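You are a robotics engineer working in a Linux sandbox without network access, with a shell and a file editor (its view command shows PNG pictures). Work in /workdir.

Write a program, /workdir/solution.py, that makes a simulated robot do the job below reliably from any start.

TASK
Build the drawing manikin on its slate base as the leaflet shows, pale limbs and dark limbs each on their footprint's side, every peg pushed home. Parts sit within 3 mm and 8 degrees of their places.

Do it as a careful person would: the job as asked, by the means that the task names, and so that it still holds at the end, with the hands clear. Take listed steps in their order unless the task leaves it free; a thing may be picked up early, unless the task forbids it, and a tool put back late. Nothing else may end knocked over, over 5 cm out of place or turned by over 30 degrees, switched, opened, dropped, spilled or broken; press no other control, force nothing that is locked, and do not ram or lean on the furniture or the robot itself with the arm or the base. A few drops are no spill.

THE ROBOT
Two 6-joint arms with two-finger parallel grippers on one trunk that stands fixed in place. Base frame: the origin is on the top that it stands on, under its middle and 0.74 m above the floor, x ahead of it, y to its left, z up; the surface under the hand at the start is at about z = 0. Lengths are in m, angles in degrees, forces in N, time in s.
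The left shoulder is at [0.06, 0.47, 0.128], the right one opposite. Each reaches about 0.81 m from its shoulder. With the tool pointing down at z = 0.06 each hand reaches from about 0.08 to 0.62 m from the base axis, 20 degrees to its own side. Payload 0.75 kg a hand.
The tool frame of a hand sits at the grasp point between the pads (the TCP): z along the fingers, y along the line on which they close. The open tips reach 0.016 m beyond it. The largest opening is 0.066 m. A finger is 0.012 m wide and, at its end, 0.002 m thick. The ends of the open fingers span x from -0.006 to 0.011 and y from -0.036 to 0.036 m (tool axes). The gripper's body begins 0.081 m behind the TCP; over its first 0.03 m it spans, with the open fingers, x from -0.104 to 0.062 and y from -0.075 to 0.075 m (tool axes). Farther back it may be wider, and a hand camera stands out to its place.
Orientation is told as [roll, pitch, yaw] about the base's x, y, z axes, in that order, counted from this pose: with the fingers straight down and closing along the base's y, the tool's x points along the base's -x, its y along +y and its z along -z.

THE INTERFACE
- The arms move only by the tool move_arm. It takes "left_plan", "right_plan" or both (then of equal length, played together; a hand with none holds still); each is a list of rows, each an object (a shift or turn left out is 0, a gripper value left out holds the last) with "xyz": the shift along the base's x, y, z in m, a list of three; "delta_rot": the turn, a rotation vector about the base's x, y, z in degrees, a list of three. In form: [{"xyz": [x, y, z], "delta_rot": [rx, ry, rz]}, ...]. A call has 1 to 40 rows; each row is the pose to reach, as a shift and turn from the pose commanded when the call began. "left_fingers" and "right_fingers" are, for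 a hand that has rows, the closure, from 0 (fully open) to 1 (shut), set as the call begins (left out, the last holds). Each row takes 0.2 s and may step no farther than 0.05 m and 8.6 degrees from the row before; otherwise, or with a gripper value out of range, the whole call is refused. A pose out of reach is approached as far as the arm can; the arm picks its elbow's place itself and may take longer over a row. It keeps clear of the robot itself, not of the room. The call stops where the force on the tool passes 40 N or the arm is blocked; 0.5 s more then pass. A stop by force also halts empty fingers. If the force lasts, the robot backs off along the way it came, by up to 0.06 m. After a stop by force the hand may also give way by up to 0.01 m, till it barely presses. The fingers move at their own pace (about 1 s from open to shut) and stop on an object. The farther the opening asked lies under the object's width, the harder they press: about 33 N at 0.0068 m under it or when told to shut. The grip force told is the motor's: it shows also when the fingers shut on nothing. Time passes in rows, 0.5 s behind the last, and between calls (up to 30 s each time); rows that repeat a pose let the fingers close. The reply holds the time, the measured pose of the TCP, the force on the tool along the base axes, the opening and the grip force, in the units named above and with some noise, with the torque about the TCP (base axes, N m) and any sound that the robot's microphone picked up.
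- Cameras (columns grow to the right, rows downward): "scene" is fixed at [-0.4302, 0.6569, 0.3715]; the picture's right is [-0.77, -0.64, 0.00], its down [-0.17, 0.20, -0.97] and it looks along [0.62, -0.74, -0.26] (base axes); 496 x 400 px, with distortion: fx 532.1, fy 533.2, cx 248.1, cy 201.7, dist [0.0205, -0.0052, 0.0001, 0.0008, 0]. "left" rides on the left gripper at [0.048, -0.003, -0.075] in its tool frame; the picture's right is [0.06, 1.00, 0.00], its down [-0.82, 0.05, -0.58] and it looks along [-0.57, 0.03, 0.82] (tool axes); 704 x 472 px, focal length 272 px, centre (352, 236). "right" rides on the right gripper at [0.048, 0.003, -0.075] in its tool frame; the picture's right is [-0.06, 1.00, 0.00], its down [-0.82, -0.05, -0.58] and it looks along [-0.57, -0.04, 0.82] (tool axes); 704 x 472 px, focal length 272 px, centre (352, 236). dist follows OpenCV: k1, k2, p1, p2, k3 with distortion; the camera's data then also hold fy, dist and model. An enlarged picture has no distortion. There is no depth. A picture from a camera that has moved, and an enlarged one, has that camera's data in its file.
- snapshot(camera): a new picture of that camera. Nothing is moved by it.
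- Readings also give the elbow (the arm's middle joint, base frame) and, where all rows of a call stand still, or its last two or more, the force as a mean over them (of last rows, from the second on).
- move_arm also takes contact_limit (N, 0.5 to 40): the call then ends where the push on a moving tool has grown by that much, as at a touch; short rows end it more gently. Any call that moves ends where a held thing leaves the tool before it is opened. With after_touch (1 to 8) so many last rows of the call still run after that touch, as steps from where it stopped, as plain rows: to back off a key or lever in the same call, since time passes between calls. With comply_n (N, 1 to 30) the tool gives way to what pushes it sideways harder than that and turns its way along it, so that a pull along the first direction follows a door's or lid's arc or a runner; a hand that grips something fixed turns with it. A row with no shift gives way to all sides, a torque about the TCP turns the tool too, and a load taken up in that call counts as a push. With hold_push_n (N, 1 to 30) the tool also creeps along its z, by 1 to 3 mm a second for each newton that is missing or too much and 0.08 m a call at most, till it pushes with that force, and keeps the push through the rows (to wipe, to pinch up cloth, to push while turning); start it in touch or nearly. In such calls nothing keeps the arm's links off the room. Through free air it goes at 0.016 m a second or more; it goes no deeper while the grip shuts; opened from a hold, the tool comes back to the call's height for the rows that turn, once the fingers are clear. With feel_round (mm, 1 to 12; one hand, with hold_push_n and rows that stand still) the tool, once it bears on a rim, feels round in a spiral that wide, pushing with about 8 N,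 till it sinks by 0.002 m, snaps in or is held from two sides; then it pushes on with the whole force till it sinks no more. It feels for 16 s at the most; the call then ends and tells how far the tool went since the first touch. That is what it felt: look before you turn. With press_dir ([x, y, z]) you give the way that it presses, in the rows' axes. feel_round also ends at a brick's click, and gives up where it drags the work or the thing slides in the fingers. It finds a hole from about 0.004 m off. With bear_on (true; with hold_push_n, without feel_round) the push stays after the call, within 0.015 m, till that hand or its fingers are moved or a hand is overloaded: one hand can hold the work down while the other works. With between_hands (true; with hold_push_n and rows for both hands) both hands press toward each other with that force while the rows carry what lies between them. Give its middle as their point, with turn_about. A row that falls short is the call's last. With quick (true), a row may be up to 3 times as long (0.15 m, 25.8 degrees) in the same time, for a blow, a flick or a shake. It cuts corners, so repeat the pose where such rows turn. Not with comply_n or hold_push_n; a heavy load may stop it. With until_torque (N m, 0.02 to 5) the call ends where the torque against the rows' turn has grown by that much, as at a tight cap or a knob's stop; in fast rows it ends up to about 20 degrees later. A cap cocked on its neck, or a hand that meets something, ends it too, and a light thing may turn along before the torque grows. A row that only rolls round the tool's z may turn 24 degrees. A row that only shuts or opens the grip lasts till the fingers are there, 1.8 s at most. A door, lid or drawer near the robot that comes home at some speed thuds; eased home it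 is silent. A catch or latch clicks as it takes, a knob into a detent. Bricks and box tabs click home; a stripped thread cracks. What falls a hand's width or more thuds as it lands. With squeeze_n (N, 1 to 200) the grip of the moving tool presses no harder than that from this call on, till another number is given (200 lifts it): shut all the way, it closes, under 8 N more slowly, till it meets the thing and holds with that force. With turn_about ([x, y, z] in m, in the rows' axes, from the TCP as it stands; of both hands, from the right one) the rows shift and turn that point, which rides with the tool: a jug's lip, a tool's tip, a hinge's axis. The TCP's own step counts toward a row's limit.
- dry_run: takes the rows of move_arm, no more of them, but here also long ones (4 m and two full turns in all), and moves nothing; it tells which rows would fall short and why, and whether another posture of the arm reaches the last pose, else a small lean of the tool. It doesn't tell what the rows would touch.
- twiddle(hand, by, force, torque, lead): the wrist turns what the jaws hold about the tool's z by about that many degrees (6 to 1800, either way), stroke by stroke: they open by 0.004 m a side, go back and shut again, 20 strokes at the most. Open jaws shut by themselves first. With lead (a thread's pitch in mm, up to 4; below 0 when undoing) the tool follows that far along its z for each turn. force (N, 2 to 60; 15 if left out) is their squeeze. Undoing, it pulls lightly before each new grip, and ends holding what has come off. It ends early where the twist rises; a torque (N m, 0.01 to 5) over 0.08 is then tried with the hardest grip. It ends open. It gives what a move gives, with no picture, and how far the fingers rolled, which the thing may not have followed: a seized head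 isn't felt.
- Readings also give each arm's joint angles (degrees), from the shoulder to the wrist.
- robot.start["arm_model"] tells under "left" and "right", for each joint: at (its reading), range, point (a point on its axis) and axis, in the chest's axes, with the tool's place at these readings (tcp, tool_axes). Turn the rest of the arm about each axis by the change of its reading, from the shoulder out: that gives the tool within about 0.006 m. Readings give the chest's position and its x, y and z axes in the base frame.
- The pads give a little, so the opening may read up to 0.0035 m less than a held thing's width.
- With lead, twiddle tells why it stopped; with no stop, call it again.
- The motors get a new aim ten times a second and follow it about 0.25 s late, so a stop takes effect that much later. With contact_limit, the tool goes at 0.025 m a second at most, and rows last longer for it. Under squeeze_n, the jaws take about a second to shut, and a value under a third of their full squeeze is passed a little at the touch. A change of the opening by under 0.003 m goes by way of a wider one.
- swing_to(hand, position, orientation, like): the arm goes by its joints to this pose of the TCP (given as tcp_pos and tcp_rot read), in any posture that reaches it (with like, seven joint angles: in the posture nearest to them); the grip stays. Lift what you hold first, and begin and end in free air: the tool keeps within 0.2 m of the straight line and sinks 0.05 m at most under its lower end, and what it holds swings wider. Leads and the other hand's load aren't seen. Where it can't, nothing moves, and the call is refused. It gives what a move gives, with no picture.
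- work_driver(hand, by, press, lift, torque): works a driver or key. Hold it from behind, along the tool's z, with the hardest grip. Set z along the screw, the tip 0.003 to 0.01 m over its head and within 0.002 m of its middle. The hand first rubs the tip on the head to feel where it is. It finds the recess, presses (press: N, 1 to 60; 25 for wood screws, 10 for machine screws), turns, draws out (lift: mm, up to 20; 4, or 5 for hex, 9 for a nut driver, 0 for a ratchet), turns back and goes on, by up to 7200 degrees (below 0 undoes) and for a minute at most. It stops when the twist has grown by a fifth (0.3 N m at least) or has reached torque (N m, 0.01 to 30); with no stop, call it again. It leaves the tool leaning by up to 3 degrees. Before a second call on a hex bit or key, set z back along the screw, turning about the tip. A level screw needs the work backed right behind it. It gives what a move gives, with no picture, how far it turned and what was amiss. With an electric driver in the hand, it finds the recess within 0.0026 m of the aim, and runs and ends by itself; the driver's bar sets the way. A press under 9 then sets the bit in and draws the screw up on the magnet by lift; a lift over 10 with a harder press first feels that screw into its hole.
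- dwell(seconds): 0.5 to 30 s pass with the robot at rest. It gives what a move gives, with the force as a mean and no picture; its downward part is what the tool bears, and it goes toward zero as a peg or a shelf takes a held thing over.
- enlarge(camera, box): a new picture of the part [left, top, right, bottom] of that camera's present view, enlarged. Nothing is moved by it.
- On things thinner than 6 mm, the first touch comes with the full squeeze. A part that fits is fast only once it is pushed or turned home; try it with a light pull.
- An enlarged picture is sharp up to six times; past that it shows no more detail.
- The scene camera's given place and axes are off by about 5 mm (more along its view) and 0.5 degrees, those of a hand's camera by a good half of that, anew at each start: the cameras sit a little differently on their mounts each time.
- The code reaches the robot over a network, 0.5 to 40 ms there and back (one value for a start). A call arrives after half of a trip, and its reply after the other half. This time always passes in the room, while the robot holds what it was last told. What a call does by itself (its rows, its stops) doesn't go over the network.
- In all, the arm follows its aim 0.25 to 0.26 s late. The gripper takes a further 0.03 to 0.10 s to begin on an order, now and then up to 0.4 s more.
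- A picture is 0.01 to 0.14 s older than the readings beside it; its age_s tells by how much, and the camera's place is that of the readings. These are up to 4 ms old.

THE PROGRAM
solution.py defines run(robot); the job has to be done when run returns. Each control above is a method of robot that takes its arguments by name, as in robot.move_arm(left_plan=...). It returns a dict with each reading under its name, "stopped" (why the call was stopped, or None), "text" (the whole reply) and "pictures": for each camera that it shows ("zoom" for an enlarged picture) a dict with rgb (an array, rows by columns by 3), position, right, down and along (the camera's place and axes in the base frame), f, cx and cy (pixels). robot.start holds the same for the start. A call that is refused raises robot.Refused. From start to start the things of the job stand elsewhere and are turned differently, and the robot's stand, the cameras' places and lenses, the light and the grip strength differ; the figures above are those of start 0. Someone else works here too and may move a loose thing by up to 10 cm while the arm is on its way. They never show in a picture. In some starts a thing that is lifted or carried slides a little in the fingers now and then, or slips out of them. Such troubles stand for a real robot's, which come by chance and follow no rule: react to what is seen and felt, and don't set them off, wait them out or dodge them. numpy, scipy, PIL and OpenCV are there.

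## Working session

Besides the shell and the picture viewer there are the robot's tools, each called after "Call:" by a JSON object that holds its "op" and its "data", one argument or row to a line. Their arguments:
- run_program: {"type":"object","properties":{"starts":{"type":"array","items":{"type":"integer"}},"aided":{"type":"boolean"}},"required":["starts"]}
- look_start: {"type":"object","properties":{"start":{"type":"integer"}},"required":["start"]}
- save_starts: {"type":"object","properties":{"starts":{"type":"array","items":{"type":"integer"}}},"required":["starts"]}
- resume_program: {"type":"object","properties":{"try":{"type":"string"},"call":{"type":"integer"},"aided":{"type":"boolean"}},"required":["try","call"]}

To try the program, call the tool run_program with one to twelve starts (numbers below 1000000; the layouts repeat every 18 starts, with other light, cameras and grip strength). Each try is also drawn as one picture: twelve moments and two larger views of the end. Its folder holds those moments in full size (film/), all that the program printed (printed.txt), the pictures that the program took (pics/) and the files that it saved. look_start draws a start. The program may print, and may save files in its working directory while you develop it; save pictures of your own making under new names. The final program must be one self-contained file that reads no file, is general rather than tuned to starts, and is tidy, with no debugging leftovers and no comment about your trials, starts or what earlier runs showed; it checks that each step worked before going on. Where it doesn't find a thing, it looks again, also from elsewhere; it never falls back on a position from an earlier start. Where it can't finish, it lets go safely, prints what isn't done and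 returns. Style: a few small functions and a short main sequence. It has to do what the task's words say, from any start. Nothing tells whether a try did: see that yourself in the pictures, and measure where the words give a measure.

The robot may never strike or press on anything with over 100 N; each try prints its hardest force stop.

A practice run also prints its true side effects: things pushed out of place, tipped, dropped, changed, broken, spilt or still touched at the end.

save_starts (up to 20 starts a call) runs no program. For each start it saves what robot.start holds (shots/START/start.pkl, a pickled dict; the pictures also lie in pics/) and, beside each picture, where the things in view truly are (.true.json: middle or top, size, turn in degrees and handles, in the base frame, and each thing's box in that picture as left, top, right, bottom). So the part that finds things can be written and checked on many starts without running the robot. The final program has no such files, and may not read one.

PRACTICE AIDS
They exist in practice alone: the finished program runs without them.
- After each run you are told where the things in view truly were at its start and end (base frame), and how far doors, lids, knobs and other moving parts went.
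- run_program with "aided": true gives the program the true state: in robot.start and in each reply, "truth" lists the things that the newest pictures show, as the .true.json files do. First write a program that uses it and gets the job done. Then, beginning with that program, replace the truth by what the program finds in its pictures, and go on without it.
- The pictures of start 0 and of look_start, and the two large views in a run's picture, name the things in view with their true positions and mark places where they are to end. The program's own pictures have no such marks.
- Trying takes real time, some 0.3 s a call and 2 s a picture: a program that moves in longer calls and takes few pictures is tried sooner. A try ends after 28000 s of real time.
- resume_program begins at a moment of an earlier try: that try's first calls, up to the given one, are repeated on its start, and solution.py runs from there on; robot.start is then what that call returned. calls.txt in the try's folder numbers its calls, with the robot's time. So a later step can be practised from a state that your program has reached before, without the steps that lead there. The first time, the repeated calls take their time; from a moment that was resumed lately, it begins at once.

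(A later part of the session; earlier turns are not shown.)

```bash
cd /workdir && ls -la . src dev runs && cat mk.sh
```

```text
.:
total 76
drwxr-xr-x  8 agent agent  4096 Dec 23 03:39 .
drwxr-xr-x 22 root  root   4096 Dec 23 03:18 ..
drwxr-xr-x  2 agent agent  4096 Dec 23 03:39 dev
-rwxr-xr-x  1 agent agent   160 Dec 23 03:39 mk.sh
-rw-r--r--  1 agent agent   646 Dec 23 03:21 mont.py
drwxr-xr-x  2 agent agent  4096 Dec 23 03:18 pics
drwxr-xr-x 13 agent agent  4096 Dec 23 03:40 runs
drwxr-xr-x 20 agent agent  4096 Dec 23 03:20 shots
-rw-r--r--  1 agent agent 29209 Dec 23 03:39 solution.py
drwxr-xr-x  2 agent agent  4096 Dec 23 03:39 src
drwxr-xr-x  3 agent agent  4096 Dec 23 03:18 start0

dev:
total 252
drwxr-xr-x 2 agent agent  4096 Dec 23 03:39 .
drwxr-xr-x 8 agent agent  4096 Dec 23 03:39 ..
-rw-r--r-- 1 agent agent  1417 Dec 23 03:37 a6.py
-rw-r--r-- 1 agent agent  1258 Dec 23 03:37 a7.py
-rw-r--r-- 1 agent agent   687 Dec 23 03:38 a8.py
-rw-r--r-- 1 agent agent   265 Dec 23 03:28 all.py
-rw-r--r-- 1 agent agent 88904 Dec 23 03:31 cams.pkl
-rw-r--r-- 1 agent agent  1241 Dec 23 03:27 data.py
-rw-r--r-- 1 agent agent   690 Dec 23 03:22 e1.py
-rw-r--r-- 1 agent agent   598 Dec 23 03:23 e2.py
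-rw-r--r-- 1 agent agent  1594 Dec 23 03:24 e3.py
-rw-r--r-- 1 agent agent   631 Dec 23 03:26 e4.py
-rw-r--r-- 1 agent agent   324 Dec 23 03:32 e5.py
-rw-r--r-- 1 agent agent   513 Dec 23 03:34 e6.py
-rw-r--r-- 1 agent agent  3747 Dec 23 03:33 fingerfit.py
-rw-r--r-- 1 agent agent  2071 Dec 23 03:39 hook.py
-rw-r--r-- 1 agent agent  4052 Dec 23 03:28 init1.pkl
-rw-r--r-- 1 agent agent  1760 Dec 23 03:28 init1.py
-rw-r--r-- 1 agent agent  3905 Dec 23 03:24 kin.py
-rw-r--r-- 1 agent agent  1333 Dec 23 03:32 kinfit.py
-rw-r--r-- 1 agent agent  1644 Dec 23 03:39 ov.py
-rw-r--r-- 1 agent agent   840 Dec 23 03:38 plot.py
-rw-r--r-- 1 agent agent  1842 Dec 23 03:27 rect.py
-rw-r--r-- 1 agent agent 44135 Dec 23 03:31 shapefit.pkl
-rw-r--r-- 1 agent agent  6538 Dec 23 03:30 shapefit.py
-rw-r--r-- 1 agent agent  4301 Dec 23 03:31 shapes.py
-rw-r--r-- 1 agent agent  4782 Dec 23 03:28 vis.py
-rw-r--r-- 1 agent agent  4640 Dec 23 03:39 x1.py

runs:
total 52
drwxr-xr-x 13 agent agent 4096 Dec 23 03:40 .
drwxr-xr-x  8 agent agent 4096 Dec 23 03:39 ..
drwxr-xr-x  4 agent agent 4096 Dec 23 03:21 002_start9
drwxr-xr-x  3 agent agent 4096 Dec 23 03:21 003_start9
drwxr-xr-x  4 agent agent 4096 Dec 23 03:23 004_start9
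drwxr-xr-x  4 agent agent 4096 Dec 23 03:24 005_start9
drwxr-xr-x  4 agent agent 4096 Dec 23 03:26 006_start9
drwxr-xr-x  4 agent agent 4096 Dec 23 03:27 007_start2
drwxr-xr-x  4 agent agent 4096 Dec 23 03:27 007_start4
drwxr-xr-x  4 agent agent 4096 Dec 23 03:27 007_start8
drwxr-xr-x  4 agent agent 4096 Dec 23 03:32 008_start9
drwxr-xr-x  4 agent agent 4096 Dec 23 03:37 009_start9
drwxr-xr-x  4 agent agent 4096 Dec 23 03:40 010_start9

src:
total 40
drwxr-xr-x 2 agent agent  4096 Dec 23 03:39 .
drwxr-xr-x 8 agent agent  4096 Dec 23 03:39 ..
-rw-r--r-- 1 agent agent  3232 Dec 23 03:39 10_geometry.py
-rw-r--r-- 1 agent agent  4667 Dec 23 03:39 20_shapes.py
-rw-r--r-- 1 agent agent 10149 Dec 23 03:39 30_vision.py
-rw-r--r-- 1 agent agent  4450 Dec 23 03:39 40_arm.py
#!/bin/bash
# ./mk.sh [extra files]: development build with logging hook
cd /workdir; cat src/*.py "$@" dev/hook.py > solution.py; python3 -c "import solution"
```

```bash
cd /workdir && cat src/10_geometry.py src/20_shapes.py
```

```text
"""Builds the drawing manikin on its slate base, part by part, guided by the hand cameras."""
import cv2
import numpy as np
from scipy.interpolate import CubicSpline
from scipy.ndimage import gaussian_filter1d, maximum_filter1d
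from scipy.spatial.transform import Rotation

MM = 0.001
DEG = np.pi / 180
SIDES = {"left": 1.0, "right": -1.0}


class Trouble(Exception):
    """A step did not work out."""


# ---------------------------------------------------------------- geometry

def pose(rotation=np.eye(3), position=(0, 0, 0)):
    frame = np.eye(4)
    frame[:3, :3], frame[:3, 3] = rotation, position
    return frame


def shift(x=0.0, y=0.0, z=0.0):
    return pose(position=(x, y, z))


def turn(x=0.0, y=0.0, z=0.0):
    return pose(cv2.Rodrigues(np.array([x, y, z], float))[0])


def nudge(six):
    """A small motion from three shifts and a rotation vector."""
    return pose(turn(*six[3:])[:3, :3], six[:3])


def inverse(frame):
    return pose(frame[:3, :3].T, -frame[:3, :3].T @ frame[:3, 3])


def apply(frame, points):
    return np.asarray(points) @ frame[:3, :3].T + frame[:3, 3]


def change(start, end):
    """Shift and rotation vector that lead from one pose to another."""
    rotation = Rotation.from_matrix(end[:3, :3] @ start[:3, :3].T)
    return np.r_[end[:3, 3] - start[:3, 3], rotation.as_rotvec()]


def changed(start, six):
    return pose(turn(*six[3:])[:3, :3] @ start[:3, :3], start[:3, 3] + six[:3])


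def yaw_of(frame):
    return np.arctan2(frame[1, 0], frame[0, 0])


def tool_pose(position, heading, tilt):
    """The fingers lean by tilt from straight down toward the heading; the camera is below."""
    return shift(*position) @ turn(z=heading) @ turn(y=np.pi - tilt)


# ---------------------------------------------------------------- arm kinematics

UPPER_ARM = np.array([0.05955, 0.0, 0.3])
FOREARM, WRIST_TO_TCP = 0.3, 0.1998
JOINT_RANGE = np.radians([[-170, -100, 20, -170, 12, -170], [170, 67, 172, 170, 122, 170]])


def shoulder(side):
    return np.array([0.06, 0.47 * SIDES[side], 0.128])


def forward(side, q):
    elbow = shift(*shoulder(side)) @ turn(z=q[0]) @ turn(y=q[1]) @ shift(*UPPER_ARM)
    wrist = elbow @ turn(y=q[2] - np.pi / 2) @ shift(FOREARM) @ turn(x=q[3]) @ turn(y=q[4])
    return wrist @ turn(x=q[5]) @ shift(WRIST_TO_TCP) @ turn(y=np.pi / 2)


def joints_for(side, tool):
    """Joint angles, elbow up, for a pose of the tool; the elbow is straight if it is too far."""
    x, y, z = tool[:3, 3] - WRIST_TO_TCP * tool[:3, 2] - shoulder(side)
    reach, upper = np.linalg.norm([x, y, z]), np.linalg.norm(UPPER_ARM)
    crank = np.arctan2(UPPER_ARM[0], UPPER_ARM[2])
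    cosines = [(upper**2 + reach**2 - FOREARM**2) / (2 * upper * reach),
               (upper**2 + FOREARM**2 - reach**2) / (2 * upper * FOREARM)]
    at_shoulder, at_elbow = np.arccos(np.clip(cosines, -1, 1))
    waist = np.arctan2(y, x)
    lift = np.arctan2(np.hypot(x, y), z) - at_shoulder - crank
    bend = np.pi - at_elbow + crank
    m = (turn(z=waist) @ turn(y=lift + bend - np.pi / 2)).T @ tool @ turn(y=-np.pi / 2)
    return np.array([waist, lift, bend, np.arctan2(m[1, 0], -m[2, 0]),
                     np.arccos(np.clip(m[0, 0], -1, 1)), np.arctan2(m[0, 1], m[0, 2])])


# ---------------------------------------------------------------- shapes of the kit
# A shape is a list of convex pieces, each a cloud of points. Measures are given in mm.
# A part's origin is the mouth of its socket, with z up and x toward the dark side.

_ANGLES = np.linspace(0, 2 * np.pi, 48, endpoint=False)
ROUND = np.stack([np.cos(_ANGLES), np.sin(_ANGLES)], 1)
SQUARE = np.array([[1.0, 1.0], [-1.0, 1.0], [-1.0, -1.0], [1.0, -1.0]])


def loft(z, rx, ry=None, x=0, y=0, section=ROUND, smooth=False):
    """Rings of the given half widths and centres, stacked along z."""
    rings = np.stack(np.broadcast_arrays(z, rx, rx if ry is None else ry, x, y), 1).astype(float)
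    if smooth:
        count = len(rings)
        rings = CubicSpline(np.arange(count), rings)(np.linspace(0, count - 1, 3 * count - 2))
    xy = rings[:, None, 1:3] * section + rings[:, None, 3:5]
    return np.dstack([xy, np.repeat(rings[:, :1], len(section), 1)]).reshape(-1, 3) * MM


def barrel(*args, **kwargs):
    return loft(*args, **kwargs, smooth=True)


def ball(z, radius, bottom, top, x=0):
    """A ball that is cut off flat below and above."""
    ends = np.arcsin(np.clip(np.array([bottom - z, top - z]) / radius, -1, 1))
    latitude = np.linspace(*ends, 15)
    return loft(z + radius * np.sin(latitude), radius * np.cos(latitude), x=x)


def slab(half_x, half_y, bottom, top, rounding):
    corners = loft([bottom + rounding, top - rounding], half_x - rounding, half_y - rounding,
                   section=SQUARE)
    bead = ball(0, rounding, -rounding, rounding)[::2]
    outward = np.sign(corners - corners.mean(0))
    return np.vstack([c + bead[(bead * o > -1e-9).all(1)] for c, o in zip(corners, outward)])


def peg(z, x=0, length=10.5, section=ROUND):
    return loft([z, z + length - 1.3, z + length], [3, 3, 1.68], x=x, section=section)


_SHIN = barrel([0, 11.9, 25.8, 39.6, 52.4, 58.6, 62.1],
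               [6.67, 7.66, 9.57, 11.05, 10.64, 9.47, 7.69]).reshape(-1, len(ROUND), 3)
SHAPES = {
    "foot": [barrel([0, 2.9, 7.2, 10.6, 15], [9.5, 10, 9.9, 8.95, 7.3],
                    [22.4, 23.25, 20.8, 14.65, 6.9], y=[-10.2, -9.9, -8.2, -3, 0.4]),
             ball(20.1, 8.45, 13.2, 26), peg(26)],
    "shin": [np.vstack(_SHIN[:4]), np.vstack(_SHIN[3:6]), np.vstack(_SHIN[5:]),
             ball(67.55, 9.2, 60, 74), peg(74)],
    "thigh": [barrel([0, 10, 25.1, 41.8, 55.3, 60.7, 64.1],
                     [8.33, 10.34, 12.41, 13.74, 13.07, 11.72, 9.63]),
              ball(70.3, 10.92, 61.5, 78), peg(78)],
    "pelvis": [barrel([0, 6.85, 16, 24.1, 30.2], [28, 29.84, 28.65, 24.07, 17.2],
                      [14.4, 17.2, 17.7, 15.75, 12.5]),
               ball(39.2, 15.43, 26.8, 50), peg(50, section=SQUARE)],
    "chest": [barrel([0, 14, 30.1, 45, 53, 59.1, 62.7],
                     [15.94, 22.04, 27.31, 28.37, 27.22, 18.45, 6.07],
                     [12.24, 15.58, 18.88, 18.31, 16.41, 12, 6.05]),
              slab(53, 7, 32, 40, 3.1), peg(62),
              peg(40, 43, 15.3, SQUARE), peg(40, -43, 15.3, SQUARE)],
    "neck": [barrel([0, 4.7, 12.2, 18], [7.61, 9.13, 8.71, 6.95]), peg(18)],
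    "head": [barrel([0, 8.1, 17.7, 28.6, 36.65, 42.2, 44.3],
                    [7.13, 11.92, 14.87, 16.01, 13.51, 8.21, 0.5])],
    "upper arm": [ball(9, 12, 0, 21),
                  barrel([9, 16.3, 25.7, 37.2, 46.9], [7.2, 8.64, 8.93, 7.98, 6.17],
                         y=9)[:, [2, 0, 1]],
                  ball(9, 9.47, 0, 15.5, x=54), peg(15.5, 54)],
    "forearm": [barrel([0, 8.35, 18.7, 32.1, 46], [7, 8.67, 8.7, 7.23, 5.74]),
                ball(50.8, 7.45, 44.8, 56), peg(56)],
    "hand": [barrel([0, 8.3, 17.6, 28.2, 34.7, 38.1], [6.05, 9.67, 10.92, 10.03, 6.81, 2.94],
                    [6.07, 6.62, 5.93, 4.31, 3.13, 1.89]),
             barrel([9, 16.1, 23], [3.24, 2.63, 2.03], x=[6.24, 12.07, 13.59])],
}
BASE_PIECES = [(slab(64.8, 54.9, 0, 22.1, 3.2), "slate"),
               (loft([22.2], 12.6, 26.25, x=-17, y=-10), "print"),
               (loft([22.2], 12.6, 26.25, x=17, y=-10), "print"),
               (peg(22, -17, 8.1, SQUARE), "pale"), (peg(22, 17, 8.1, SQUARE), "dark")]
MAT_TOP = 9 * MM

# One finger in the tool's frame, with y counted from half the opening.
FINGER_BLADE = MM * np.array([[8.84, 0, 16.44], [-0.98, -0.1, 16.18], [8.62, 1.59, 17.09],
                              [-22.17, 5.83, -41.46], [19.08, 25.22, -35.99], [19.4, 7.9, -36]])
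FINGER_KNUCKLE = loft([7, 38], 9, 15, x=14, y=-50)[:, [0, 2, 1]]


def finger_pieces(width, pieces=(FINGER_BLADE, FINGER_KNUCKLE)):
    return [((piece + [0, width / 2, 0]) * [1, side, 1], "finger")
            for piece in pieces for side in (1, -1)]
```

```bash
cd /workdir && cat src/30_vision.py src/40_arm.py
```

```text
# ---------------------------------------------------------------- seeing
# A body is a pair: its pieces, each with its tone, and its pose in the camera's frame.

LAYER = {"slate": 0, "print": 1, "pale": 2, "dark": 2, "finger": 3}
TONES = list(LAYER)


class View:
    """One picture with its lens."""

    def __init__(self, picture):
        self.image = cv2.GaussianBlur(np.asarray(picture["rgb"], np.float32), (0, 0), 0.6)
        self.size = np.array(self.image.shape[1::-1])
        self.focal = picture["f"]
        self.centre = np.array([picture["cx"], picture["cy"]]) - 0.5

    def pixels(self, points):
        return points[..., :2] / points[..., 2:] * self.focal + self.centre

    def ray(self, pixel):
        return np.r_[(pixel - self.centre) / self.focal, 1.0]


def silhouettes(view, bodies):
    """The convex outlines of all pieces in view, from the back to the front."""
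    found = []
    for number, (pieces, frame) in enumerate(bodies):
        for cloud, tone in pieces:
            points = apply(frame, cloud)
            points = points[points[:, 2] > 8 * MM]
            pixels = view.pixels(points)
            if len(points) > 2 and (pixels.max(0) > 0).all() and (pixels.min(0) < view.size).all():
                hull = cv2.convexHull(pixels.astype(np.float32), returnPoints=False)[:, 0]
                order = (LAYER[tone], -np.linalg.norm(points.mean(0)))
                found.append((order, number, TONES.index(tone), points[hull]))
    return [item[1:] for item in sorted(found, key=lambda item: item[0])]


def paint(view, hulls):
    """For each pixel the body and the tone that lie in front, counted from one."""
    labels = np.zeros((*view.size[::-1], 2), np.uint8)
    for number, tone, corners in hulls:
        polygon = np.round(view.pixels(corners) * 16).astype(np.int32)
        cv2.fillConvexPoly(labels, polygon, (number + 1, tone + 1), shift=4)
    return labels


def walk_round(view, corners, gap):
    """Evenly spaced points on a convex outline, with their outward normals in the picture."""
    after = np.roll(corners, -1, 0)
    sides = view.pixels(after) - view.pixels(corners)
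    lengths = np.hypot(*sides.T) + 1e-9
    way = np.r_[0, np.cumsum(lengths)]
    gap = min(gap, way[-1] / 16)
    stops = np.arange(gap / 2, way[-1], gap)
    i = np.searchsorted(way, stops) - 1
    share = ((stops - way[i]) / lengths[i])[:, None]
    share = share * corners[i, 2:] / (share * corners[i, 2:] + (1 - share) * after[i, 2:])
    normals = sides[i, ::-1] * [1, -1] / lengths[i, None]
    return corners[i] + share * (after[i] - corners[i]), normals


class Outline:
    """The points at which the bodies ought to show an edge in a view."""

    def __init__(self, view, bodies):
        hulls = silhouettes(view, bodies)
        labels = paint(view, hulls)
        rows = [np.zeros((0, 8))]
        for number, tone, corners in hulls:
            points, normals = walk_round(view, corners, 12 if TONES[tone] == "slate" else 5)
            pixels = view.pixels(points)
            framed = ((pixels > 5) & (pixels < view.size - 6)).all(1)
            points, normals, pixels = points[framed], normals[framed], pixels[framed]
            inner, near, far = (labels[tuple(np.round(pixels + d * normals).astype(int).T[::-1])]
                                for d in (-1, 2, 4))
            clear = (inner == (number + 1, tone + 1)).all(1)
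            for blocker in (tone + 1, TONES.index("finger") + 1):
                clear &= (near[:, 1] != blocker) & (far[:, 1] != blocker)
            weight = edge_trust(apply(inverse(bodies[number][1]), points), TONES[tone]) * clear
            tags = np.tile([number, tone], (len(points), 1))
            rows.append(np.c_[points, normals, weight, tags][weight > 0])
        rows = np.vstack(rows)
        self.view, self.points, self.normals = view, rows[:, :3], rows[:, 3:5]
        self.weight, self.body, self.tone = rows[:, 5], *rows[:, 6:].T.astype(int)

    def edges(self, reach):
        """Offsets along each normal, in half pixels, and how clear an edge lies at each."""
        offsets = np.arange(-reach - 4, reach + 4.1, 0.5)
        normals = self.normals[:, None, None]
        grid = (self.view.pixels(self.points)[:, None, None] + offsets[:, None, None] * normals
                + np.arange(-2, 3)[:, None] * normals[..., ::-1] * [-1, 1])
        colours = cv2.remap(self.view.image, grid.reshape(len(grid), -1, 2).astype(np.float32),
                            None, cv2.INTER_LINEAR, borderMode=cv2.BORDER_REPLICATE)
        colours = colours.reshape(*grid.shape[:3], 3).mean(2)
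        slope = np.linalg.norm(gaussian_filter1d(colours, 1.6, axis=1, order=1), axis=2)
        before, here, after = slope[:, 7:-9], slope[:, 8:-8], slope[:, 9:-7]
        peak = (here > before) & (here >= maximum_filter1d(slope, 7, axis=1)[:, 8:-8])
        fine = 0.25 * (before - after) / np.minimum(before - 2 * here + after, -1e-6)
        logs = np.log(gaussian_filter1d(colours, 1.2, axis=1) + 10)
        inside, step = logs[:, 4:-12], logs[:, 4:-12] - logs[:, 12:-4]
        contrast = step.mean(2) ** 2 + 27 * step.var(2)
        woody = np.clip((inside[..., 0] - inside[..., 2] - 0.05) / 0.2, 0.1, 1)
        woody[np.isin(self.tone, [TONES.index("slate"), TONES.index("finger")])] = 1
        return offsets[8:-8] + fine * peak, peak * woody * contrast / (contrast + 0.04)

    def match(self, blur):
        """For each point the offset of the likeliest edge and the belief in it."""
        if not len(self.points):
            return np.zeros(0), np.zeros(0)
        offsets, clarity = self.edges(int(3 * blur + 1))
        belief = clarity * np.exp(-0.5 * (offsets / blur) ** 2)
        best = np.arange(len(belief)), belief.argmax(1)
        return offsets[best], belief[best]

    def levers(self):
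        """How far each point moves along its normal as its body shifts and turns."""
        depth = self.points[:, 2:]
        along = -(self.normals * self.points[:, :2]).sum(1, keepdims=True) / depth
        push = np.hstack([self.normals, along]) * self.view.focal / depth
        return np.hstack([push, np.cross(self.points, push)])


def edge_trust(local, tone):
    """Rims that may lie in their own shadow count little; of a finger only the blade counts."""
    x, _, z = local.T
    if tone == "finger":
        return 1.0 * ((z > -18 * MM) | ((x < 0.33 * z - 6 * MM) & (z > -38 * MM)))
    return np.where(z < 1.5 * MM, 0.2, 1.0) * (0.5 if tone == "slate" else 1.0)


def motions(scene, guess, spread):
    """For each view, how its bodies shift and turn with one spread of each unknown."""
    def frames(values):
        return [np.array([frame for _, frame in bodies]) for _, bodies in scene(values)]

    undo = [np.linalg.inv(stack) for stack in frames(guess)]
    tried = [frames(guess + 1e-3 * step) for step in np.diag(spread)]
    result = []
    for i, back in enumerate(undo):
        d = np.array([trial[i] for trial in tried]) @ back
        six = np.concatenate([d[..., :3, 3], d[..., [2, 0, 1], [1, 2, 0]]], axis=2) / 1e-3
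        result.append(six.transpose(1, 2, 0))
    return result


def best_draw(outlines, slopes, start, reach):
    """The step, in spreads, that lays the most outline points on edges within reach."""
    clarity = np.vstack([o.edges(reach)[1] * o.weight[:, None] for o in outlines if len(o.points)])
    few = slice(None, None, len(clarity) // 300 + 1)
    clarity, slopes = np.pad(clarity[few], ((0, 0), (1, 1))), np.vstack(slopes)[few]
    rows, random = np.arange(len(slopes)), np.random.default_rng(0)
    steps = np.zeros((1, len(start)))
    scatter = np.eye(len(start))
    for blur in reach / 8 * 0.6 ** np.arange(4):
        drawn = random.normal(size=(3000, len(start))) @ scatter.T
        steps = np.vstack([steps, steps[random.integers(len(steps), size=3000)] + drawn])
        field = gaussian_filter1d(maximum_filter1d(clarity, int(3 * blur) | 1, axis=1), 1.5 * blur)
        field[:, [0, -1]] = 0
        columns = np.clip(np.round(2 * (steps @ slopes.T + reach)) + 1, 0, 4 * reach + 2)
        score = field[rows, columns.astype(int)].mean(1) - 0.003 * ((start + steps) ** 2).sum(1)
        steps = steps[np.argsort(-score)[:25]]
        stiffness = slopes.T @ slopes / len(slopes) / (0.6 * blur) ** 2 + 2 * np.eye(len(start))
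        scatter = np.linalg.cholesky(np.linalg.inv(stiffness))
    return steps[0]


def fit(scene, spread, guess=None, reach=0, blurs=(4, 2.5, 1.5, 1, 1)):
    """The unknowns that lay the outlines of a scene on the edges in its pictures.

    scene(unknowns) lists (view, bodies); the unknowns are expected within their spread of zero.
    With a reach (pixels) the outlines are first sought that far from where they are guessed.
    """
    spread = np.asarray(spread, float)
    guess = np.zeros(len(spread)) if guess is None else np.array(guess, float)
    for blur in (None,) * bool(reach) + tuple(blurs):
        outlines = [Outline(view, bodies) for view, bodies in scene(guess)]
        if not any(len(o.points) for o in outlines):
            break
        slopes = [np.einsum("ij,ijk->ik", o.levers(), motion[o.body])
                  for o, motion in zip(outlines, motions(scene, guess, spread))]
        if blur is None:
            guess += spread * best_draw(outlines, slopes, guess / spread, reach)
            continue
        stiffness, pull = np.eye(len(spread)), -guess / spread
        for outline, slope in zip(outlines, slopes):
            offset, belief = outline.match(blur)
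            weighted = slope.T * belief * outline.weight / blur**2
            stiffness, pull = stiffness + weighted @ slope, pull + weighted @ offset
        guess += spread * np.linalg.solve(stiffness, pull)
    return guess


def support(sights, numbers):
    """The share of these bodies' outlines that lies on edges, over a list of (view, bodies)."""
    found = total = 0.0
    for view, bodies in sights:
        outline = Outline(view, bodies)
        weight = outline.weight * np.isin(outline.body, numbers)
        found, total = found + weight @ outline.match(1.2)[1], total + weight.sum()
    return found / (total + 3)


# ---------------------------------------------------------------- an arm and its camera

def read_pose(reply, side):
    rotation = Rotation.from_euler("xyz", reply[side + "_tcp_rot"], degrees=True).as_matrix()
    return pose(rotation, reply[side + "_tcp_pos"]) @ turn(y=np.pi)


def camera_pose(picture):
    axes = np.stack([picture["right"], picture["down"], picture["along"]], 1)
    return pose(Rotation.from_matrix(axes).as_matrix(), picture["position"])


def straight(start, end, step=25 * MM, angle=6 * DEG):
    """Poses along a straight line, without its start."""
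    six = change(start, end)
    count = int(max(np.linalg.norm(six[:3]) / step, np.linalg.norm(six[3:]) / angle)) + 1
    return [changed(start, six * (i + 1) / count) for i in range(count)]


class Arm:
    """Moves in true poses: it allows for the offsets of its joints and for how they trail."""

    def __init__(self, robot, side):
        self.robot, self.side = robot, side
        self.offset = np.zeros(6)
        self.lead = np.zeros(6)
        self.note(robot.start)
        self.command = self.goal = self.pose
        self.lens = View(robot.start["pictures"][side])
        self.mount = inverse(self.pose) @ camera_pose(robot.start["pictures"][side])

    def note(self, reply):
        self.joints = joints_for(self.side, read_pose(reply, self.side))
        self.width = reply[self.side + "_width"]
        self.force = np.array(reply.get(self.side + "_mean force",
                                        reply[self.side + "_contact_force"]))
        self.reply = reply

    @property
    def pose(self):
        return forward(self.side, self.joints + self.offset)

    def aim(self, goal):
        """The pose to command so that the hand comes to the goal."""
        return forward(self.side, joints_for(self.side, goal) - self.offset + self.lead)

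    def swing(self, goal):
        command = self.aim(goal)
        angles = Rotation.from_matrix((command @ turn(y=np.pi))[:3, :3]).as_euler("xyz", True)
        self.note(self.robot.swing_to(hand=self.side, position=command[:3, 3].tolist(),
                                      orientation=angles.tolist()))
        self.command, self.goal = command, goal

    def rows(self, goals):
        steps = [change(self.command, self.aim(goal)) for goal in goals]
        return [{"xyz": s[:3].tolist(), "delta_rot": np.degrees(s[3:]).tolist()} for s in steps]

    def play(self, goals, opening=None, **options):
        """Passes through these poses, one a row."""
        if opening is not None:
            options[self.side + "_fingers"] = float(np.clip(1 - opening / OPEN, 0, 1))
        for first in range(0, len(goals), 40):
            batch = goals[first:first + 40]
            self.note(self.robot.move_arm(**{self.side + "_plan": self.rows(batch)}, **options))
            self.command, self.goal = self.aim(batch[-1]), batch[-1]

    def go(self, *goals, step=25 * MM, rest=0, **options):
        legs = zip((self.goal,) + goals, goals)
        path = [p for start, end in legs for p in straight(start, end, step)]
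        self.play(path + [goals[-1]] * rest, **options)

    def learn_lead(self, gain=1.0):
        """Adds what the joints now lack to the lead of later commands."""
        lack = joints_for(self.side, self.goal) - self.offset - self.joints
        self.lead = np.clip(self.lead + gain * lack, -2.5 * DEG, 2.5 * DEG)

    def look(self, points=None, margin=12):
        """A picture from the hand, enlarged round these points of the tool's frame if any."""
        if points is None:
            view = View(self.robot.snapshot(camera=self.side)["pictures"][self.side])
        else:
            box = zoom_box(self.lens, apply(inverse(self.mount), points), margin)
            view = View(self.robot.enlarge(camera=self.side, box=box)["pictures"]["zoom"])
        view.joints, view.width, view.tool = self.joints, self.width, self.pose
        return view


def zoom_box(lens, points, margin):
    """A box of the picture's own shape that holds these points of the camera's frame."""
    pixels = np.clip(lens.pixels(np.maximum(points, [-9, -9, 10 * MM])), 0, lens.size)
    share = np.clip(((np.ptp(pixels, axis=0) + 2 * margin) / lens.size).max(), 1 / 6, 0.95)
    half = share * lens.size / 2
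    middle = np.clip((pixels.min(0) + pixels.max(0)) / 2, half, lens.size - half)
    return [int(round(edge)) for edge in (*(middle - half), *(middle + half))]


OPEN = 66 * MM
```

```bash
cd /workdir && cat dev/hook.py dev/x1.py dev/ov.py mont.py
```

```text
# ======== dev hook
import pickle as _pk, time as _tm, traceback as _tb
_LOG=[];_TXT=[];_OV=[]
np.set_printoptions(precision=2,suppress=True,linewidth=200)
def dbg(*a): _TXT.append('[%d] '%len(_LOG)+' '.join(('%.2f'%x if isinstance(x,(float,np.floating)) else str(x)) for x in a))
U6=np.r_[[1000]*3,[1/DEG]*3]
def overlay(view,bodies):
    im=(255*(np.clip(view.image,0,255)/255.)**0.8).astype('u1');o=Outline(view,bodies);b=o.match(1.2)[1]
    for p,w in zip(view.pixels(o.points),b): cv2.circle(im,(int(round(p[0])),int(round(p[1]))),1,(0,255,0) if w>0.35 else (255,0,0),-1)
    return im[:,:,::-1].copy()
_fit=fit
def fit(scene,spread,*a,**k):
    x=_fit(scene,spread,*a,**k)
    if _OVER[0]:
        for i,(v,b) in enumerate(scene(x)[-2:]): _OV.append((len(_LOG),cv2.imencode('.jpg',overlay(v,b),[1,80])[1]))
    return x
_OVER=[True]
class _Proxy:
    def __init__(s,r): s._r=r;s.start=r.start;s.Refused=r.Refused
    def __getattr__(s,name):
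        def call(**kw):
            t=_tm.time()
            try: r=getattr(s._r,name)(**kw)
            except s.Refused as e:
                _LOG.append(dict(name=name,kw=kw,refused=str(e)));dbg('REFUSED',name,e);raise
            d={k:v for k,v in r.items() if k!='pictures'}
            d['pics']={k:{a:b for a,b in v.items() if a!='rgb'} for k,v in r.get('pictures',{}).items()}
            _LOG.append(dict(name=name,kw=kw,reply=d,real=_tm.time()-t))
            odd={k:v for k,v in d.items() if v and k not in('text','t','truth','pics','taken') and not k.startswith(('left_','right_','chest','left joints','right joints')) and name not in('enlarge','dry_run')}
            if odd: dbg('NOTE',name,odd)
            return r
        return call
_run=run
def run(robot):
    t=_tm.time()
    try: _run(_Proxy(robot))
    except Exception: dbg(_tb.format_exc());print(_tb.format_exc()[-600:])
    finally:
        dbg('real',_tm.time()-t,'cpu',_tm.process_time())
        _pk.dump(dict(start=robot.start,log=_LOG),open('log.pkl','wb'));_pk.dump(_OV,open('ov.pkl','wb'));open('dbg.txt','w').write('\n'.join(_TXT)+'\n')
CAL={'left':([-0.28,-0.57,0.36,-0.95,-1.88,-0.55],[-2.93,1.59,-1.68,0.18,0.38,0.08]),'right':([-2.78,-0.73,0.06,6.81,1.19,0.25],[-0.41,-3.12,-2.78,-0.11,-0.32,-0.22])}
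def mkarm(robot,side):
    a=Arm(robot,side);a.offset=np.radians(CAL[side][0]);s=SIDES[side]
    al=np.array([-0.5737,0.0345*s,0.8183]);r=np.array([0.0602*s,0.9982,0]);R=np.stack([r,np.cross(al,r),al],1)
    a.mount=pose(Rotation.from_matrix(R).as_matrix(),[0.048,-0.003*s,-0.075])@nudge(np.array(CAL[side][1])/U6);return a
def pieces_of(kind,tone): return [(c,tone) for c in SHAPES[kind]]
def cloud(pieces): return np.vstack([c for c,_ in pieces])
def truepose(t,pieces):
    V=cloud(pieces);mid=(V.min(0)+V.max(0))/2;T=turn(z=t['yaw']*DEG);T[:3,3]=np.array(t['centre'])-T[:3,:3]@mid;T[2,3]=t['foot_top_z'][0];return T
def locate(arm,things,focus):
    """things: [(pieces,pose)] rigid group"""
    v=arm.look(apply(inverse(arm.pose),focus),25);c=shift(*focus.mean(0));Ci=inverse(v.tool@arm.mount)
    G=lambda x:c@nudge(x)@inverse(c)
    scene=lambda x:[(v,[(p,Ci@G(x)@T) for p,T in things]+[(finger_pieces(v.width),inverse(arm.mount))])]
    x=fit(scene,np.array([4,4,3,.5,.5,2])/U6,reach=50);dbg('locate',x*U6,support(scene(x),range(len(things))))
    return G(x)
def pick(arm,pcs,T,gz,heading,tilt,depth=4*MM,xo=3*MM):
    G=lambda T:tool_pose(apply(T,[0,0,gz]),heading,tilt)@shift(-xo,0,-depth)
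    arm.go(shift(z=0.12)@G(T),shift(z=0.04)@G(T)@shift(z=-0.03),opening=OPEN,rest=1)
    T=locate(arm,[(pcs,T)],apply(T,cloud(pcs)))@T
    arm.learn_lead();arm.go(shift(z=0.01)@G(T),step=.01,opening=0.05);arm.learn_lead()
    T=locate(arm,[(pcs,T)],apply(T,cloud(pcs)))@T
    for i in range(3):
        arm.go(G(T),step=.005);e=change(G(T),arm.pose);dbg('grasp err',e*U6)
        if np.linalg.norm(e[:3])<.001: break
        arm.learn_lead(0.8)
    arm.play([arm.goal]*6,opening=0);dbg('width',arm.width*1000,arm.reply[arm.side+'_grip_force'])
    H=inverse(arm.pose)@T
    arm.go(shift(z=0.02)@arm.goal,step=.008);arm.go(shift(z=0.1)@arm.goal)
    return H
def both(arm,pcs,H,things,seat,first=False):
    F=np.vstack([apply(H,cloud(pcs)[cloud(pcs)[:,2]<.05]),apply(inverse(arm.pose)@seat,loft([-25,0],15))])
    v=arm.look(F,20);Mi=inverse(arm.mount);Ci=inverse(v.tool@arm.mount)
    G=lambda x:seat@nudge(x[6:])@inverse(seat)
    scene=lambda x:[(v,[(pcs,Mi@nudge(x[:6])@H)]+[(p,Ci@G(x)@T) for p,T in things]+[(finger_pieces(v.width),Mi)])]
    sd=np.array([1.5,1,1.5,2,3,2, 3,3,3,.4,.4,1])/U6;x=np.zeros(12)
    x[:6]=_fit(lambda y:scene(np.r_[y,x[6:]]),sd[:6],reach=30,blurs=(3,))
    x[6:]=_fit(lambda y:scene(np.r_[x[:6],y]),sd[6:],reach=40,blurs=(3,))
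    x=fit(scene,sd,x);dbg('both',x*U6,support(scene(x),[0]),support(scene(x),range(1,len(things)+1)))
    return nudge(x[:6])@H,G(x)
def tr(arm,name):
    r=arm.robot.snapshot(camera='scene')
    return [(t['name'],t['centre'],t['yaw'],t['tilt'],t['foot_top_z']) for t in r['truth'] if t['name'] in(name,'manikin base')]
def zoom(robot,P,m=20):
    c=robot.start['pictures']['scene'];robot.enlarge(camera='scene',box=zoom_box(View(c),apply(inverse(camera_pose(c)),P),m))
def place(arm,name,pcs,H,things,seat,plen,round_=False):
    def goal(h):
        return shift(z=h)@seat@inverse(H)
    arm.go(goal(0.1),goal(plen+0.012),rest=1)
    for i,h in enumerate((7,3,2,2,2,2)):
        H,G=both(arm,pcs,H,things,seat);things[:]=[(p,G@T) for p,T in things];seat=G@seat
        e=change(seat,arm.pose@H);dbg('rel',e*U6,arm.force)
        if i>1 and np.hypot(*e[:2])<.0005: break
        arm.learn_lead(0.8);arm.go(goal(plen+h*MM),step=.003)
    for h in np.arange(plen-0.001,-0.0125,-0.002):
        arm.go(goal(h),rest=2);dbg('down',h*1000,change(seat,arm.pose@H)*U6,arm.force,arm.width*1000)
        if arm.force[2]>25: break
    H,G=both(arm,pcs,H,things,seat);dbg('rel',change(G@seat,arm.pose@H)*U6,tr(arm,name))
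    arm.go(arm.pose);arm.play([arm.goal]*4,opening=0.045);arm.go(arm.goal@shift(z=-0.06),step=.01);arm.go(shift(z=0.08)@arm.goal)
    dbg(tr(arm,name));zoom(arm.robot,apply(seat,cloud(pcs)))
    things.append((pcs,seat));return seat
def run(robot):
    th={t['name']:t for t in robot.start['truth']}
    arm=mkarm(robot,'left');arm.swing(tool_pose([0.12,0.22,0.2],-90*DEG,20*DEG))
    B=truepose(th['manikin base'],BASE_PIECES);things=[(BASE_PIECES,B)];seat=B@shift(-.017,0,.022)
    for kind,gz,tilt,plen,up in(('foot',20,20,8,26),('shin',43,30,10.5,74),('thigh',45,30,10.5,78)):
        pcs=pieces_of(kind,'pale');name='pale manikin '+kind;dbg('=====',name)
        H=pick(arm,pcs,truepose(th[name],pcs),gz*MM,-90*DEG,tilt*DEG)
        seat=place(arm,name,pcs,H,things,seat,plen*MM)@shift(z=up*MM)
"""ov.py run cols scale call call ... : overlays (last made at each call number) -> /tmp/a.png ; p<call> = raw picture of that call"""
import sys,pickle,cv2,numpy as np,glob,os
def pic_files(run):
    L=pickle.load(open(run+'/log.pkl','rb'))['log']
    files=[f for f in sorted(glob.glob(run+'/pics/*.png'),key=lambda f:int(os.path.basename(f).split('_')[0])) if not os.path.basename(f).startswith('000')]
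    return dict(zip([i+1 for i,l in enumerate(L) if l.get('reply',{}).get('pics')],files))
if __name__=='__main__':
    if os.path.exists('/tmp/a.png'): os.remove('/tmp/a.png')
    run=sorted(glob.glob('/workdir/runs/'+sys.argv[1]+'*'))[-1] if not os.path.isdir(sys.argv[1]) else sys.argv[1];cols=int(sys.argv[2]);sc=float(sys.argv[3])
    O=dict(pickle.load(open(run+'/ov.pkl','rb'))) if os.path.exists(run+'/ov.pkl') else {};F=pic_files(run) if os.path.exists(run+'/log.pkl') else {};ims=[]
    for a in sys.argv[4:]:
        if a[0]=='p': k=min(F,key=lambda k:abs(k-int(a[1:])));im=cv2.imread(F[k])
        elif a[0]=='f': k=a;im=cv2.imread(sorted(glob.glob(run+'/film/*'))[int(a[1:])])
        else: k=min(O,key=lambda k:abs(k-int(a)));im=cv2.imdecode(O[k],1)
        if im.shape[1]==704: im=im[::-1,::-1]
        c=np.zeros((472,704,3),'u1');s=min(472/im.shape[0],704/im.shape[1]);im=cv2.resize(im,None,fx=s,fy=s);c[:im.shape[0],:im.shape[1]]=im[:472,:704]
        c=cv2.resize(c,None,fx=sc,fy=sc,interpolation=cv2.INTER_AREA);cv2.putText(c,str(k),(3,14),0,.5,(0,255,255));ims.append(c)
    while len(ims)%cols: ims.append(ims[0]*0)
    cv2.imwrite('/tmp/a.png',np.vstack([np.hstack(ims[i:i+cols]) for i in range(0,len(ims),cols)]))
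import sys
from PIL import Image, ImageDraw
def mont(files,out,cols=3,scale=1.0):
    ims=[Image.open(f).convert('RGB') for f in files]
    ims=[i.resize((int(i.width*scale),int(i.height*scale)),Image.LANCZOS) for i in ims]
    W=max(i.width for i in ims);H=max(i.height for i in ims)
    rows=(len(ims)+cols-1)//cols
    m=Image.new('RGB',(W*cols,H*rows))
    for k,i in enumerate(ims):
        m.paste(i,((k%cols)*W,(k//cols)*H))
        ImageDraw.Draw(m).text(((k%cols)*W+3,(k//cols)*H+3),files[k].split('/')[-1],fill=(255,255,0))
    m.save(out)
if __name__=='__main__':
    mont(sys.argv[4:],sys.argv[1],int(sys.argv[2]),float(sys.argv[3]))
```

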